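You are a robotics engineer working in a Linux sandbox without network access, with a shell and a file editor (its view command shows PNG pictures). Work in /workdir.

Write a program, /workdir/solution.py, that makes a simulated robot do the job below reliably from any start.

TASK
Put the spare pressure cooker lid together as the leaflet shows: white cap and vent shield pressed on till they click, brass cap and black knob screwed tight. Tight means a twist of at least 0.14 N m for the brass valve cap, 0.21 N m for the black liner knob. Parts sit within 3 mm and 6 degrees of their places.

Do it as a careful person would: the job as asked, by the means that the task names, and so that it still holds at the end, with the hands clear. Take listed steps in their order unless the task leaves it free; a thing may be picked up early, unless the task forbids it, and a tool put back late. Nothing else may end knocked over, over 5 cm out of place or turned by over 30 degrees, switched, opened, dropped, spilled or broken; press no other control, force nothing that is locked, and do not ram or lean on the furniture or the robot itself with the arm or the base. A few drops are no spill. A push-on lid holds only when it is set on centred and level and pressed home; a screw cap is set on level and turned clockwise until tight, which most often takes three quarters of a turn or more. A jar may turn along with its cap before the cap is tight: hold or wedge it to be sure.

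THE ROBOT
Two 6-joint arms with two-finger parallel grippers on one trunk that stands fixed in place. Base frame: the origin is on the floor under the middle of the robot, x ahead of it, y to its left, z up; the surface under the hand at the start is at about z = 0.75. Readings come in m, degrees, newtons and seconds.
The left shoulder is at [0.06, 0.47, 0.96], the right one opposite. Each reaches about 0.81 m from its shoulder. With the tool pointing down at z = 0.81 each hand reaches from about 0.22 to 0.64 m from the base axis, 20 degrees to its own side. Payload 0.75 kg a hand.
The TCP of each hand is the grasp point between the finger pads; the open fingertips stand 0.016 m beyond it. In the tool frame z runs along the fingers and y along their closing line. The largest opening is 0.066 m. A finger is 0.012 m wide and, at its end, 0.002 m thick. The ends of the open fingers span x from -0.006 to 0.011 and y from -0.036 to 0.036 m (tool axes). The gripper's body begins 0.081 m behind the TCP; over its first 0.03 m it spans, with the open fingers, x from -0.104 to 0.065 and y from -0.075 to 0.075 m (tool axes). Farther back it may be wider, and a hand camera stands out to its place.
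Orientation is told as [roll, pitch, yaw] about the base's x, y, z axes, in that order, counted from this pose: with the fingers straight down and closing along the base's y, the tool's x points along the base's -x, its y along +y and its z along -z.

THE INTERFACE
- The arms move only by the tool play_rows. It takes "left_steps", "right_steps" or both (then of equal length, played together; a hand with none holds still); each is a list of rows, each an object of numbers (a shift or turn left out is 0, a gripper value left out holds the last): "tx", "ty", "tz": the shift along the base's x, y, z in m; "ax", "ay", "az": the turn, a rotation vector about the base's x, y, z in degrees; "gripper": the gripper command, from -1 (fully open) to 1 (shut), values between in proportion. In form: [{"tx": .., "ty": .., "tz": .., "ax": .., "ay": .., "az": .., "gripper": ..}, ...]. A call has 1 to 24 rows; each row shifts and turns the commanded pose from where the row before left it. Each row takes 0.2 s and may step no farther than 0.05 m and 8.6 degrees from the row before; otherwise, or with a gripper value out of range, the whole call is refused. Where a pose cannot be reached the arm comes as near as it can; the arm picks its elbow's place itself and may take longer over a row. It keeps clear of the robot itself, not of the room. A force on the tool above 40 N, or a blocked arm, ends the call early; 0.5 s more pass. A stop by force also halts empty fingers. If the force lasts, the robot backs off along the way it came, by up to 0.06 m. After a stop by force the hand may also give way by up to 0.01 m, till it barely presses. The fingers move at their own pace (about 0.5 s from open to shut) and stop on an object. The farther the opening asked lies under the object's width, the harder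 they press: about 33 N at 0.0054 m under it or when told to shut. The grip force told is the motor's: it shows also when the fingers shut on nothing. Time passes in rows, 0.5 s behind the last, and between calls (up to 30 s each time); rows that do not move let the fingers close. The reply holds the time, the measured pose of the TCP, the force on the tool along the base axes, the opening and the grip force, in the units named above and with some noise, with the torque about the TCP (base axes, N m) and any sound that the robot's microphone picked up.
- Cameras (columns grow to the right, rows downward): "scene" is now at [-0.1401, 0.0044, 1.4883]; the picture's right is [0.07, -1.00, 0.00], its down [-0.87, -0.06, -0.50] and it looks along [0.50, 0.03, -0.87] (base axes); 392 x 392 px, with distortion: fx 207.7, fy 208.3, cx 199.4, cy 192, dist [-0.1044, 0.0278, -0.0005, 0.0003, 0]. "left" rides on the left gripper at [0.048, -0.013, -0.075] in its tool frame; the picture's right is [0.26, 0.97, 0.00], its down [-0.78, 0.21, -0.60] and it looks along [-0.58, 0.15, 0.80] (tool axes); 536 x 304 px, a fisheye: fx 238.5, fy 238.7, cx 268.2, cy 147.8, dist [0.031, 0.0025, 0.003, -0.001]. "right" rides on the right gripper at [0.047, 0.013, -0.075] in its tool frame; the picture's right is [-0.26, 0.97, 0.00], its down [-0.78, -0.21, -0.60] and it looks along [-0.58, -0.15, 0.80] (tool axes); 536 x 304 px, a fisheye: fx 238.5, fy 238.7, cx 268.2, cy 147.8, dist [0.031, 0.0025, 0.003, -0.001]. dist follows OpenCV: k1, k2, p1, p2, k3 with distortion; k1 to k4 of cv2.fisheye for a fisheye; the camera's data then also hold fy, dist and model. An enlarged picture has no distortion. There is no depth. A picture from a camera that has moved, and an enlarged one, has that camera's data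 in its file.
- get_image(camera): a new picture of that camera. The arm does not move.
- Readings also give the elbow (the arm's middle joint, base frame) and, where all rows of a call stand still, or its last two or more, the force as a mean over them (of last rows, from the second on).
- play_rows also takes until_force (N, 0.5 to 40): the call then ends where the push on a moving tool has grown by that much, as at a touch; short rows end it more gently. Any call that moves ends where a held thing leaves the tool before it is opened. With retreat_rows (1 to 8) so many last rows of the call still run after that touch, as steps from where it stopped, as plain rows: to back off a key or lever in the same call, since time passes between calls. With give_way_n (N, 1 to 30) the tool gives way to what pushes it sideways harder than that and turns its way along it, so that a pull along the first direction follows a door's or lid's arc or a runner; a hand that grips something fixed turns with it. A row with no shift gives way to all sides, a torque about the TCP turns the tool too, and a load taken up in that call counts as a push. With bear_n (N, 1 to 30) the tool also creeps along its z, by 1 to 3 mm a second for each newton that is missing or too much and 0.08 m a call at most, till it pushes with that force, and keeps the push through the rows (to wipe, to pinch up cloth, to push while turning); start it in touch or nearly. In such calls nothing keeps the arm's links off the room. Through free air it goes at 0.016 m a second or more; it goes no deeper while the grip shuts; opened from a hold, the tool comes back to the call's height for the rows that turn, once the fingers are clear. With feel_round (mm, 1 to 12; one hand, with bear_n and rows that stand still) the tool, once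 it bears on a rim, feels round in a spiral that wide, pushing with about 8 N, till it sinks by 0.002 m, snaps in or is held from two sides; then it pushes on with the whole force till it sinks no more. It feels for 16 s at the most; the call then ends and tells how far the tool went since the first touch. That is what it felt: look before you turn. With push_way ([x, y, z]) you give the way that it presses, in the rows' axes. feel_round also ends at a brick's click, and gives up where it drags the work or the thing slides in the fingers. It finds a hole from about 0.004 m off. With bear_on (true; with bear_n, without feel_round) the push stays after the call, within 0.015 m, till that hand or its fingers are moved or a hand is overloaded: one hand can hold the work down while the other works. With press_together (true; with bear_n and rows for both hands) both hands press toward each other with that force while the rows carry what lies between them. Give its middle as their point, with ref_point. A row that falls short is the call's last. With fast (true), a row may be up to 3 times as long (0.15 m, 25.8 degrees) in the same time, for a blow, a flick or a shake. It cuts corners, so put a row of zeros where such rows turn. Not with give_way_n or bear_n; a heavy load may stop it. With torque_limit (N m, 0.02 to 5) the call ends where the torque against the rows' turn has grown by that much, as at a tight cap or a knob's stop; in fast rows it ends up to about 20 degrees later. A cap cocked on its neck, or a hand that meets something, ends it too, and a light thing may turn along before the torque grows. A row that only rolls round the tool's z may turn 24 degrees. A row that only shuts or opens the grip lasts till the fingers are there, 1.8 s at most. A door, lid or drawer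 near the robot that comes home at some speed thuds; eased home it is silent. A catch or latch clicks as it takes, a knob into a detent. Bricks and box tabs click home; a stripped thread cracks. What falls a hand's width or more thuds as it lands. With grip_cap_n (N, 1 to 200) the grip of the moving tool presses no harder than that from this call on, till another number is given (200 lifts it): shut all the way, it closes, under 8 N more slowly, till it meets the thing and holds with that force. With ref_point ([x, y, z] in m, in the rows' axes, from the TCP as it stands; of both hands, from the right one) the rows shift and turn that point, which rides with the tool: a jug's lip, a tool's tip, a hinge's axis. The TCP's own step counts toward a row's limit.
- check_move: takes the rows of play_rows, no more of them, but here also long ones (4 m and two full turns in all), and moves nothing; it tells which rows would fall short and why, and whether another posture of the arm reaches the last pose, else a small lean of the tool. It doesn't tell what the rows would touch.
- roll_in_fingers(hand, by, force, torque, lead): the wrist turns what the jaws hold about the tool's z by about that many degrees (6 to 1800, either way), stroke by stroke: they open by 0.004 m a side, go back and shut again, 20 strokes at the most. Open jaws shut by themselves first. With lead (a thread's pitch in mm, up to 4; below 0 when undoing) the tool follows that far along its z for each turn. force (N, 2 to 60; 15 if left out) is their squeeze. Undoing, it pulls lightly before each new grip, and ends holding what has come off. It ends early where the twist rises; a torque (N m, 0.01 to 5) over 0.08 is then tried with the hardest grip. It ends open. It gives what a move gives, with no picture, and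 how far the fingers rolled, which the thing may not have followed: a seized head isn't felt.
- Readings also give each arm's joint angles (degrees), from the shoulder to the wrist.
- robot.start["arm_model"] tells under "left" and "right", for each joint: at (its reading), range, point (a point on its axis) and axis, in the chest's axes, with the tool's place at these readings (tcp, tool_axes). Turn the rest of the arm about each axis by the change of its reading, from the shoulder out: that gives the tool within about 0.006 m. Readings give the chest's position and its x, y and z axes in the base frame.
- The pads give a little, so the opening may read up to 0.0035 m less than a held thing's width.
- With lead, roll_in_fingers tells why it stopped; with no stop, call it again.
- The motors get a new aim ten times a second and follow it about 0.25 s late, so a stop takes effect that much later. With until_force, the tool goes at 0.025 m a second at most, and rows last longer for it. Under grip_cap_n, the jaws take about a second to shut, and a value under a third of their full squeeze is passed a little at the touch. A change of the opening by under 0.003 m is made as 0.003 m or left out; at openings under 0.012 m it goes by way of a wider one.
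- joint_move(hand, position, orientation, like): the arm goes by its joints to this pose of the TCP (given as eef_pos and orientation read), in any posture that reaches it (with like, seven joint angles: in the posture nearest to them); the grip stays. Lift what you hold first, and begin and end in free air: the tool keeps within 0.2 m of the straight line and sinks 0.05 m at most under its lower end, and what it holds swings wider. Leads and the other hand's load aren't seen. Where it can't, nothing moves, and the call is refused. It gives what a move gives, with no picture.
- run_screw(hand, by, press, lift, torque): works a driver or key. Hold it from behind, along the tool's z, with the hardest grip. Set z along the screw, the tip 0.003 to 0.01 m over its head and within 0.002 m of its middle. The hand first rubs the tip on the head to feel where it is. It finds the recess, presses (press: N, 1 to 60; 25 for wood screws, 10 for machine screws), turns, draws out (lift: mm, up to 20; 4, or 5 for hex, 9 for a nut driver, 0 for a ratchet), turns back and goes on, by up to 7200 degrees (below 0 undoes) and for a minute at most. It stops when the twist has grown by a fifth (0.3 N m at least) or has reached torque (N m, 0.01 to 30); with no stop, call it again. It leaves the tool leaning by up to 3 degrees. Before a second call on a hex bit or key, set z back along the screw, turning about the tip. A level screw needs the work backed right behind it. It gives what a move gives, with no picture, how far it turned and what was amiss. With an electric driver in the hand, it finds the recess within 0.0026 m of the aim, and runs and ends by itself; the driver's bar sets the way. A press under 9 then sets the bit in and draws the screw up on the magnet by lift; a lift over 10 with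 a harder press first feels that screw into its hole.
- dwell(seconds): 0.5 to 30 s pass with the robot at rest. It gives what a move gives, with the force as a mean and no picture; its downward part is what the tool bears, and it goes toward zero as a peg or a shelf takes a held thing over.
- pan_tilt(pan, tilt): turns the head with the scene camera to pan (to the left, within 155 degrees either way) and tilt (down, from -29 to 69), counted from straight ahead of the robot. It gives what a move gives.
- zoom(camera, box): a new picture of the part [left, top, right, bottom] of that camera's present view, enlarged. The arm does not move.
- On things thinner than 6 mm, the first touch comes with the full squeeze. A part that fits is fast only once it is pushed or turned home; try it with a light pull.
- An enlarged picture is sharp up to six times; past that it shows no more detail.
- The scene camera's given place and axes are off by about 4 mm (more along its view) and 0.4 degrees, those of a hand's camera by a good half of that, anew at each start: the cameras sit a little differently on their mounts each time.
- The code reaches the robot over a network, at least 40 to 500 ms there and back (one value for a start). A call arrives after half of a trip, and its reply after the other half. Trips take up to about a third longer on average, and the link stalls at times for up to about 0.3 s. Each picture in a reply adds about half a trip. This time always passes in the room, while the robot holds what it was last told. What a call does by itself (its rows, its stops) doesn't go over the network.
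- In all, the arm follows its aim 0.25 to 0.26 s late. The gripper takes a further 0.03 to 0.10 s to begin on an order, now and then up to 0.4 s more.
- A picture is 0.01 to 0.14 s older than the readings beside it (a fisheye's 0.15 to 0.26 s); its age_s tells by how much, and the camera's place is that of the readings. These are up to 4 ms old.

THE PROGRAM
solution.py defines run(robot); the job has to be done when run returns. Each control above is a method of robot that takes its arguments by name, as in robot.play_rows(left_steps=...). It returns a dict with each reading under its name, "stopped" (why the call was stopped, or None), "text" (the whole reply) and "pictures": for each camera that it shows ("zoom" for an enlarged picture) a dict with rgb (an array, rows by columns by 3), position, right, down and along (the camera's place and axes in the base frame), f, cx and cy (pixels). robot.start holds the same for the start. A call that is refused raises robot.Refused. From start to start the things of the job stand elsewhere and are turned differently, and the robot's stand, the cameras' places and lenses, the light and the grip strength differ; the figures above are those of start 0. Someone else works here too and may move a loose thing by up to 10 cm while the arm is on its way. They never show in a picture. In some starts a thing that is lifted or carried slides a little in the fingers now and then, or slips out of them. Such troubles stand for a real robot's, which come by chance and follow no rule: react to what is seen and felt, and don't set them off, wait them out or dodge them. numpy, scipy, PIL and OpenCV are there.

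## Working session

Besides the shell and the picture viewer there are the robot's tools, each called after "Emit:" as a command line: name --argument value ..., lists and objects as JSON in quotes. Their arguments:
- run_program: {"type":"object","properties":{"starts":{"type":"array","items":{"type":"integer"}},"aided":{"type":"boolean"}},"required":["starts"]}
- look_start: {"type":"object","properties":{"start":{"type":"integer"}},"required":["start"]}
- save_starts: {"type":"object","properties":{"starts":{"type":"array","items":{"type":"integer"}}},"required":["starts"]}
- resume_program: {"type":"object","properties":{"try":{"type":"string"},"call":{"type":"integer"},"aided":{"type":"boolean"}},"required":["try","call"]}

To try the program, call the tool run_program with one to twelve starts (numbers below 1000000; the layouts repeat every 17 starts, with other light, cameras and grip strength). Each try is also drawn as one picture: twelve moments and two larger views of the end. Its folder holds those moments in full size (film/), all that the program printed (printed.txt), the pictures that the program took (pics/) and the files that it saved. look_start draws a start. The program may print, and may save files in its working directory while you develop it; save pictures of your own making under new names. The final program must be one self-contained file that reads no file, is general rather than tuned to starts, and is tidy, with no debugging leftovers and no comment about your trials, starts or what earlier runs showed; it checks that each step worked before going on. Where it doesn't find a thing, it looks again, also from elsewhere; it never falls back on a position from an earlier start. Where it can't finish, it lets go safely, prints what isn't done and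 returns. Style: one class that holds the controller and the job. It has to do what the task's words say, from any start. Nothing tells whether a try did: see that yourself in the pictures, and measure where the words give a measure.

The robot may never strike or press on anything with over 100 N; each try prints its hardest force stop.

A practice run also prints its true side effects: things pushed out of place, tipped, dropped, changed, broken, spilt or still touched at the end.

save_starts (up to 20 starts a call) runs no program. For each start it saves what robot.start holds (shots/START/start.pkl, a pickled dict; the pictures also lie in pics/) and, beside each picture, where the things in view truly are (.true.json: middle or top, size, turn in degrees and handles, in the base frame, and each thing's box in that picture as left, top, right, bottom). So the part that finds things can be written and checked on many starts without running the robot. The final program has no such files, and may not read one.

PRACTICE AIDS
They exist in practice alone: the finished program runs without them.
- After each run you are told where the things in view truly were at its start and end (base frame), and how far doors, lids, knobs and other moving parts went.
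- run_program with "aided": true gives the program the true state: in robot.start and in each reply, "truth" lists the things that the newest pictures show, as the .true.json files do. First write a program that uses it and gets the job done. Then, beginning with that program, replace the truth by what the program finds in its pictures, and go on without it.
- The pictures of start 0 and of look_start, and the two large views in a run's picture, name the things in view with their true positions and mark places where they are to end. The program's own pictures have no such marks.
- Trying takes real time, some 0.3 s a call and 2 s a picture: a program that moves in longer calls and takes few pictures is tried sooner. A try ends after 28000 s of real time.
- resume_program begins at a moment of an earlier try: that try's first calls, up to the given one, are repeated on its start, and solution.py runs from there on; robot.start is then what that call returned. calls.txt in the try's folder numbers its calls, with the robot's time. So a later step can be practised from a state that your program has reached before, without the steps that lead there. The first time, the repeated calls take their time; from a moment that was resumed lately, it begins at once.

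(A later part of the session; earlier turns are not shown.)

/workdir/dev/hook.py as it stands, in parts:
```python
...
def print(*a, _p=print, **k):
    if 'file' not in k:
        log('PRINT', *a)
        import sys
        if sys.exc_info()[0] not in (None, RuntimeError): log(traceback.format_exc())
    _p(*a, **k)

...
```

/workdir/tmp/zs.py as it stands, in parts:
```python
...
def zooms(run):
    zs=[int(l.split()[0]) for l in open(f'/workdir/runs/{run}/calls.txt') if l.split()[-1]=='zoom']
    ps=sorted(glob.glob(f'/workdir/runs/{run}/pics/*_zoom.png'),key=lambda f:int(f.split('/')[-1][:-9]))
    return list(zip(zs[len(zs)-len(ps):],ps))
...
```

View /workdir/tmp/m.jpg

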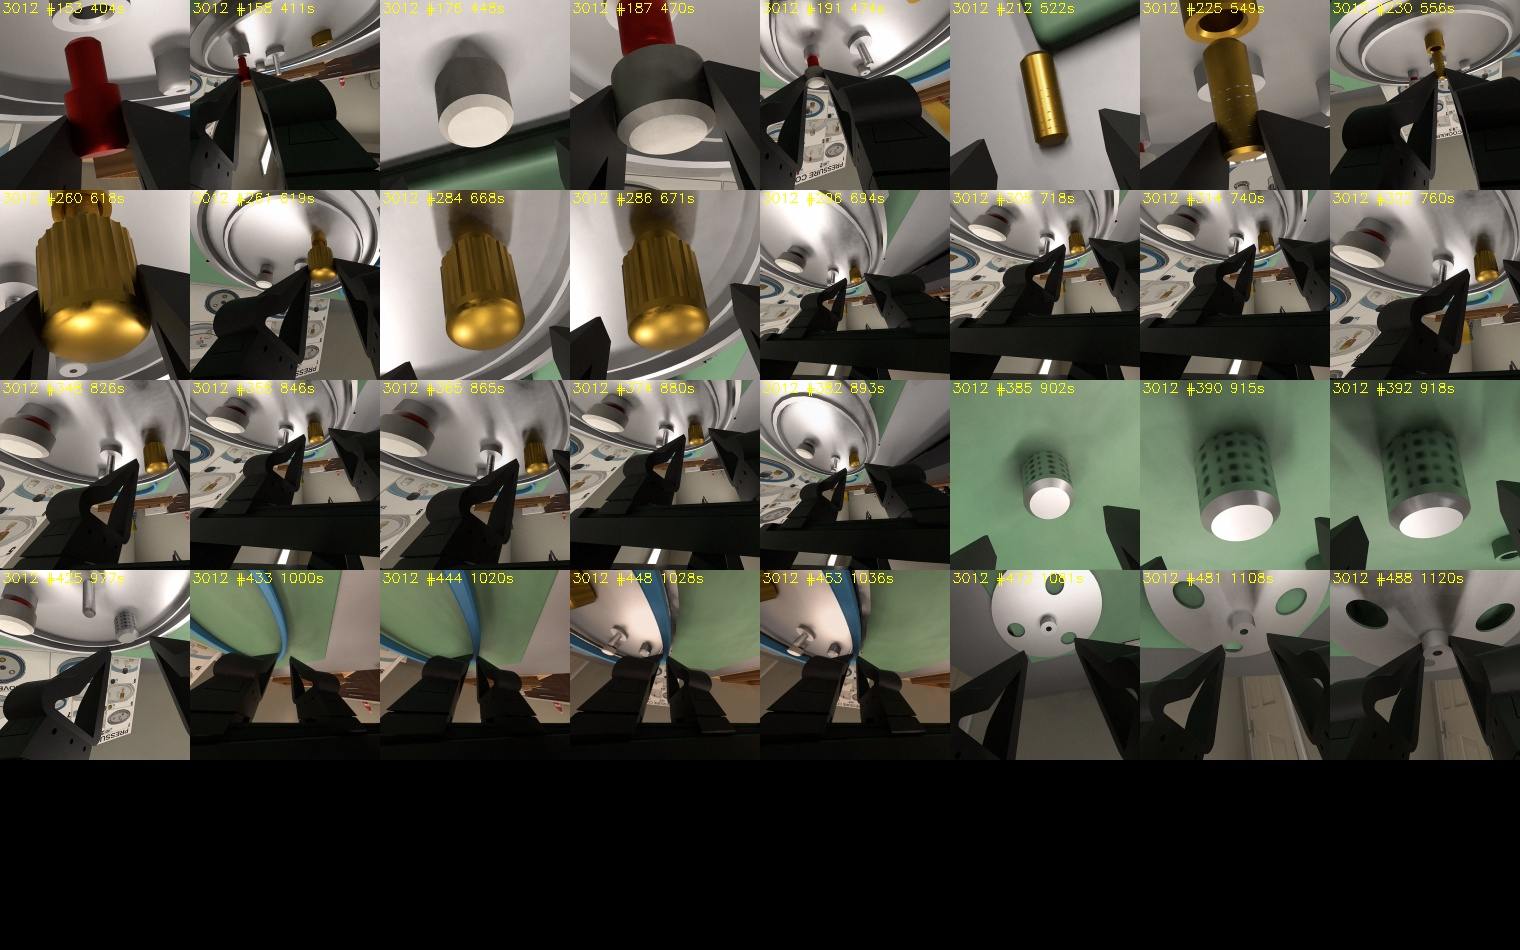

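View /workdir/runs/066_start3018/film.png

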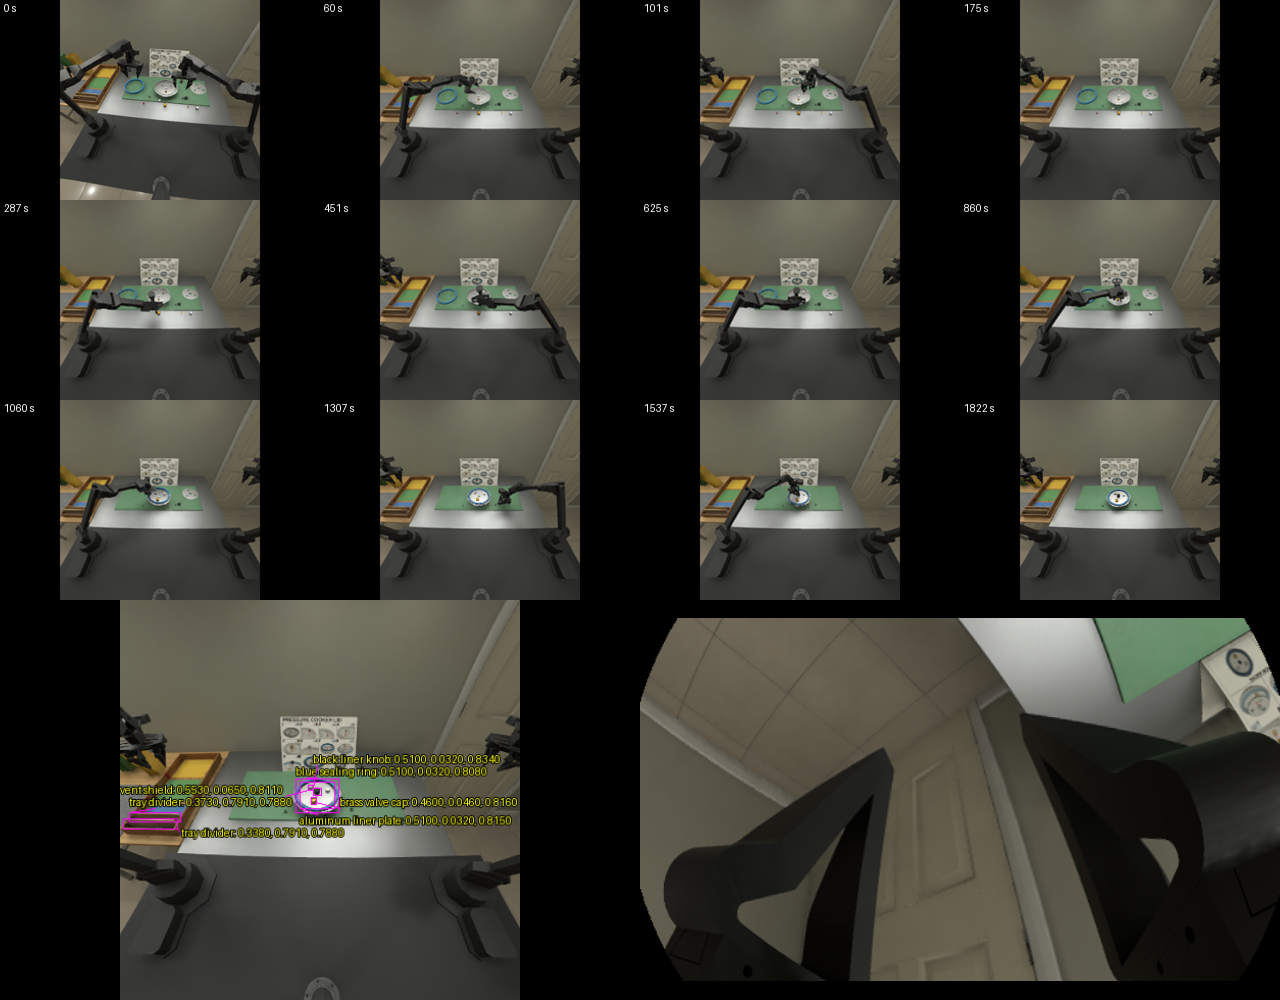

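```bash
cd /workdir && python3 - <<'E'
import sys,cv2,numpy as np
sys.path.append('tmp'); from zs import zooms
Z=[(n,p) for n,p in zooms('066_start3012') if 225<=n<=272]
print([n for n,p in Z])
ims=[]
for n,p in Z[:15]:
    im=cv2.resize(cv2.imread(p),(300,300),interpolation=cv2.INTER_AREA); cv2.putText(im,f'#{n}',(2,14),0,.55,(0,255,255),1); ims.append(im)
while len(ims)%5: ims.append(np.zeros((300,300,3),np.uint8))
cv2.imwrite('tmp/m.jpg',np.vstack([np.hstack(ims[i:i+5]) for i in range(0,len(ims),5)]))
Z=[(n,p) for n,p in zooms('066_start3012') if n<=150]
import glob
ims=[]
for n,p in Z[:40]:
    im=cv2.resize(cv2.imread(p),(190,190),interpolation=cv2.INTER_AREA); cv2.putText(im,f'#{n}',(2,14),0,.45,(0,255,255),1); ims.append(im)
while len(ims)%8: ims.append(np.zeros((190,190,3),np.uint8))
cv2.imwrite('tmp/m2.jpg',np.vstack([np.hstack(ims[i:i+8]) for i in range(0,len(ims),8)]))
E
```

```text
[225, 226, 229, 230, 239, 241, 246, 248, 253, 257, 258, 260, 261]
```

View /workdir/tmp/m.jpg

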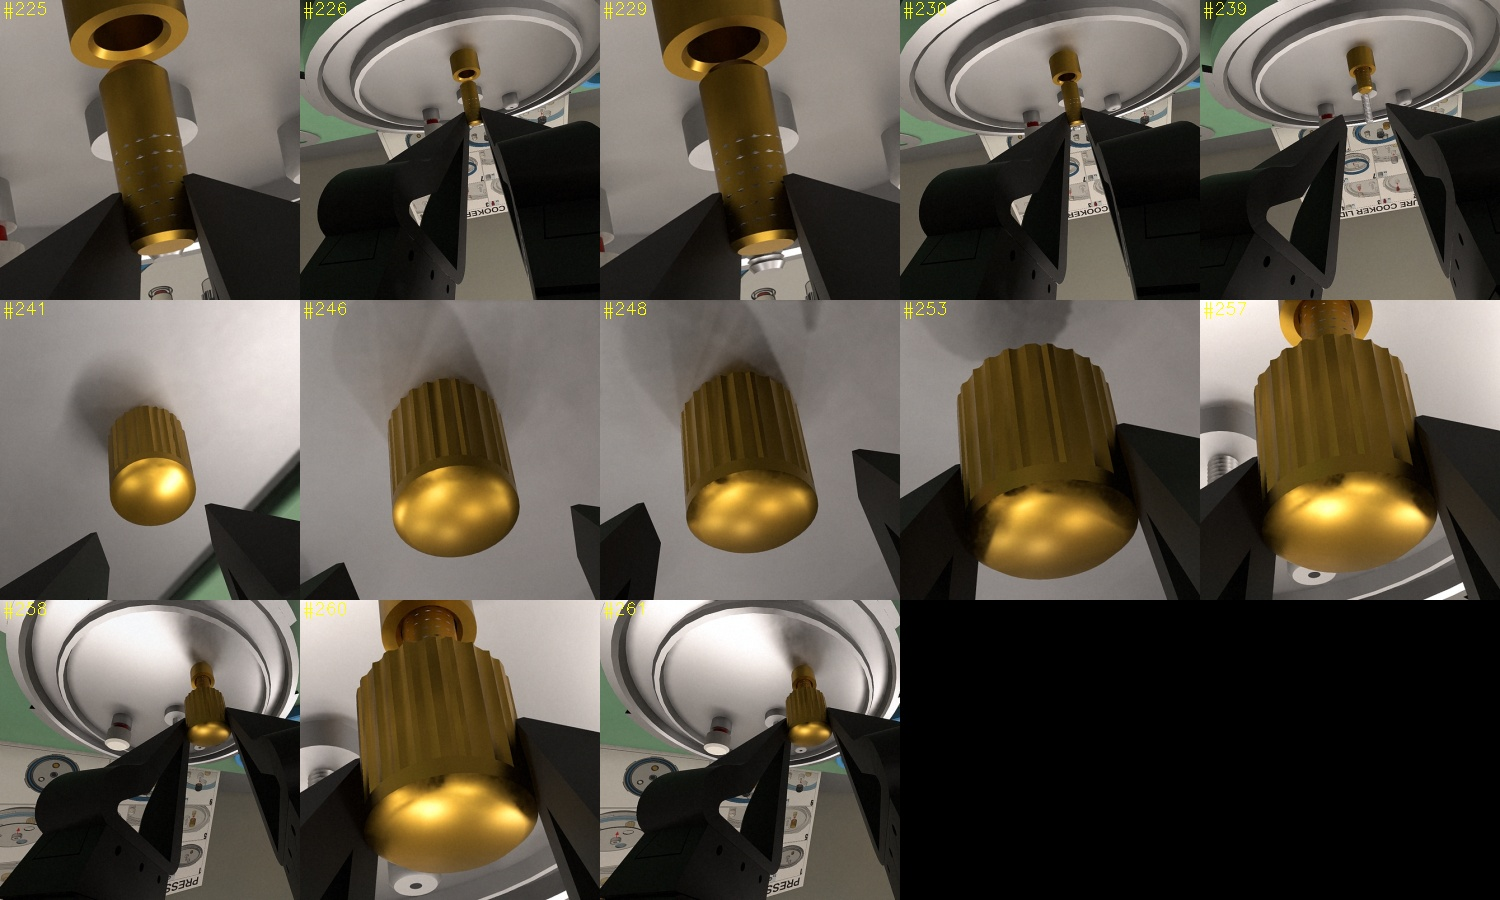

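View /workdir/tmp/m2.jpg

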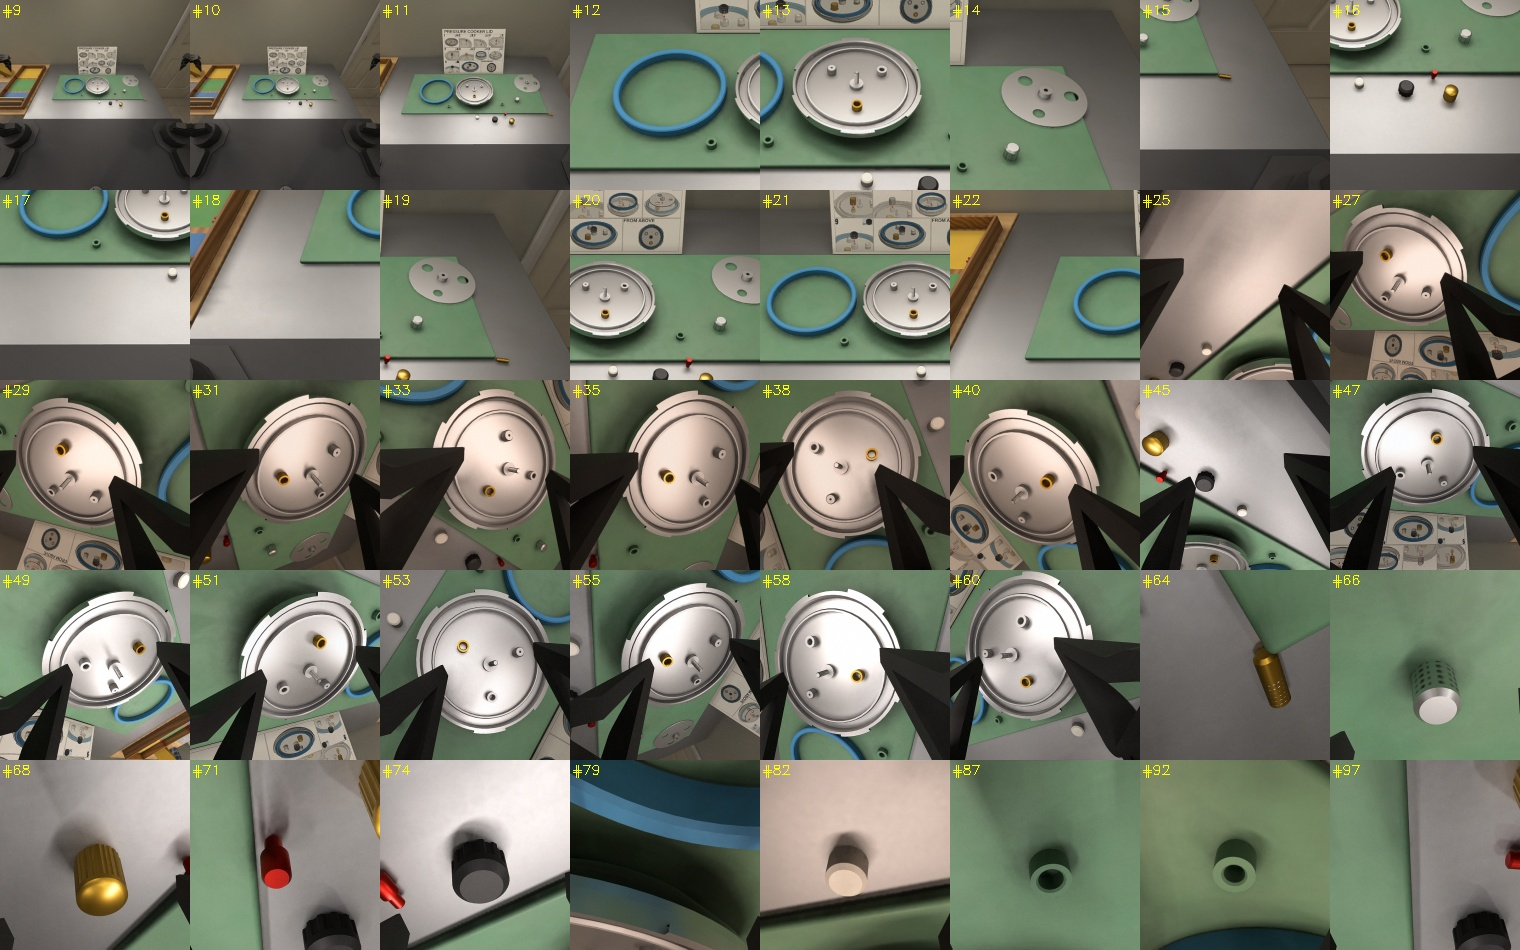

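```bash
cd /workdir && python3 -m py_compile solution.py && cmp solution.py runs/066_start3023/solution.py && echo same-as-tested && grep -nE "^class |^def |^import |^from " solution.py; grep -nE "open\(|imread|imwrite|np\.load|np\.save|pickle|truth" solution.py; wc -l solution.py
```

```text
same-as-tested
2:from types import SimpleNamespace
4:import cv2
5:import numpy as np
6:from numpy.linalg import inv, norm
7:from scipy.ndimage import maximum_filter1d
8:from scipy.optimize import least_squares
9:from scipy.spatial.transform import Rotation
23:def turn(axis, angle):
34:def pose(R=np.eye(3), p=(0, 0, 0)):
41:def shift(x=0.0, y=0.0, z=0.0):
45:def apply(T, points):
50:def unit(v):
54:def wrap(angle):
58:def moved(T, step, pivot=(0, 0, 0)):
64:def difference(T, T0, pivot=(0, 0, 0)):
69:def swing(a, b):
75:def lean(T):
80:def yaw_of(T):
85:def tool_axes(heading, tilt):
90:def forward(hand, q):
104:def jacobian(hand, q, point=(0, 0, 0)):
110:def joints(hand, T):
132:def body(profile, at=(0, 0, 0)):
144:def set_at(shape, at):
148:def surface(shape, spacing):
160:def outline(shape, eye, spacing):
189:def along_lines(lines, shares):
195:def covered(shape, points, eye):
207:def camera_pose(picture):
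212:def make_view(rgb, f, centre, T):
220:def shrunk(view, factor):
231:def project(view, points):
236:def sight(view, pixels):
242:def on_level(view, pixels, z):
247:def scale(view, point):
252:def in_picture(view, pixels, margin=3):
256:def shown(view, pixels):
262:def sample(image, pixels):
267:def hide(view, points, margin=2):
275:def hide_skin(view, points):
286:def traced(view, shape, T, spacing):
296:def strength(across, along):
301:def nearest_edges(view, pixels, normals, window):
316:def align(views, shape, T, spread, pivot=(0, 0, 0), prior=None, windows=(6, 4, 2.5, 2)):
346:def edge_maps(view):
357:def slide(view, shape, T, pivot, radius):
371:def slid_level(view, shape, T, pivot, radius):
378:def slid_round(view, shape, T, pivot, radius):
397:def both_fingers(points, opening):
401:def finger_edges(opening):
410:def finger_cloud(opening, shares):
417:def fingertips(opening):
421:def behind_fingertips(opening):
445:def new_thing(name, colour, shape, holes=(), **more):
460:def new_part(name, colour, profile, place, entry, grip, width, holes=(), clear=0.0, rest=0.0,
473:def leaflet_parts():
511:def lid_handle(radius):
517:def board_edges():
525:def laid(thing, R, where, level):
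531:def attitudes(leans, headings):
538:def colours(rgb):
547:def pixels_at(view, pixels):
551:def tint(view, points):
557:def colour_match(view, thing, T):
573:def shows_mouth(view, part, T):
584:def rated(views, thing, T, spread, prior=None, windows=(5, 3, 2, 2)):
591:def search(view, thing, starts, reach, spread, keep=4):
606:def alignment(part, T, other):
612:def spring_side(view, plunger, T):
623:def blobs(view, size):
639:def cells(points):
644:def workstation(board):
654:def heaped(heights, points):
660:def widened(heights, margin):
666:def headroom(heights, T, points):
675:def at_rest(heights, thing, where):
688:def freedom(q):
694:def awkwardness(hand, tools):
702:def crampedness(maps, tools, opening):
710:def holding_costs(maps, part, hand, tools):
715:def grasps(part):
730:def grasp_costs(maps, part, T):
744:def widest_opening(maps, part, tool):
751:def backed_off(tool, distance):
756:def squared_up(part, T):
765:def spun(T, axis, angles):
770:def near_poses(T):
784:def gravity_levers(hand, q):
789:def droop(hand, q):
794:def play(load):
799:def box_round(picture, points, least, most):
814:def ball(centre, radius):
818:class LidAssembler:
2077:def run(robot):
1101:        """Let each hand look at the lid from several postures, to learn how its readings differ from the truth."""
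2078 solution.py
```

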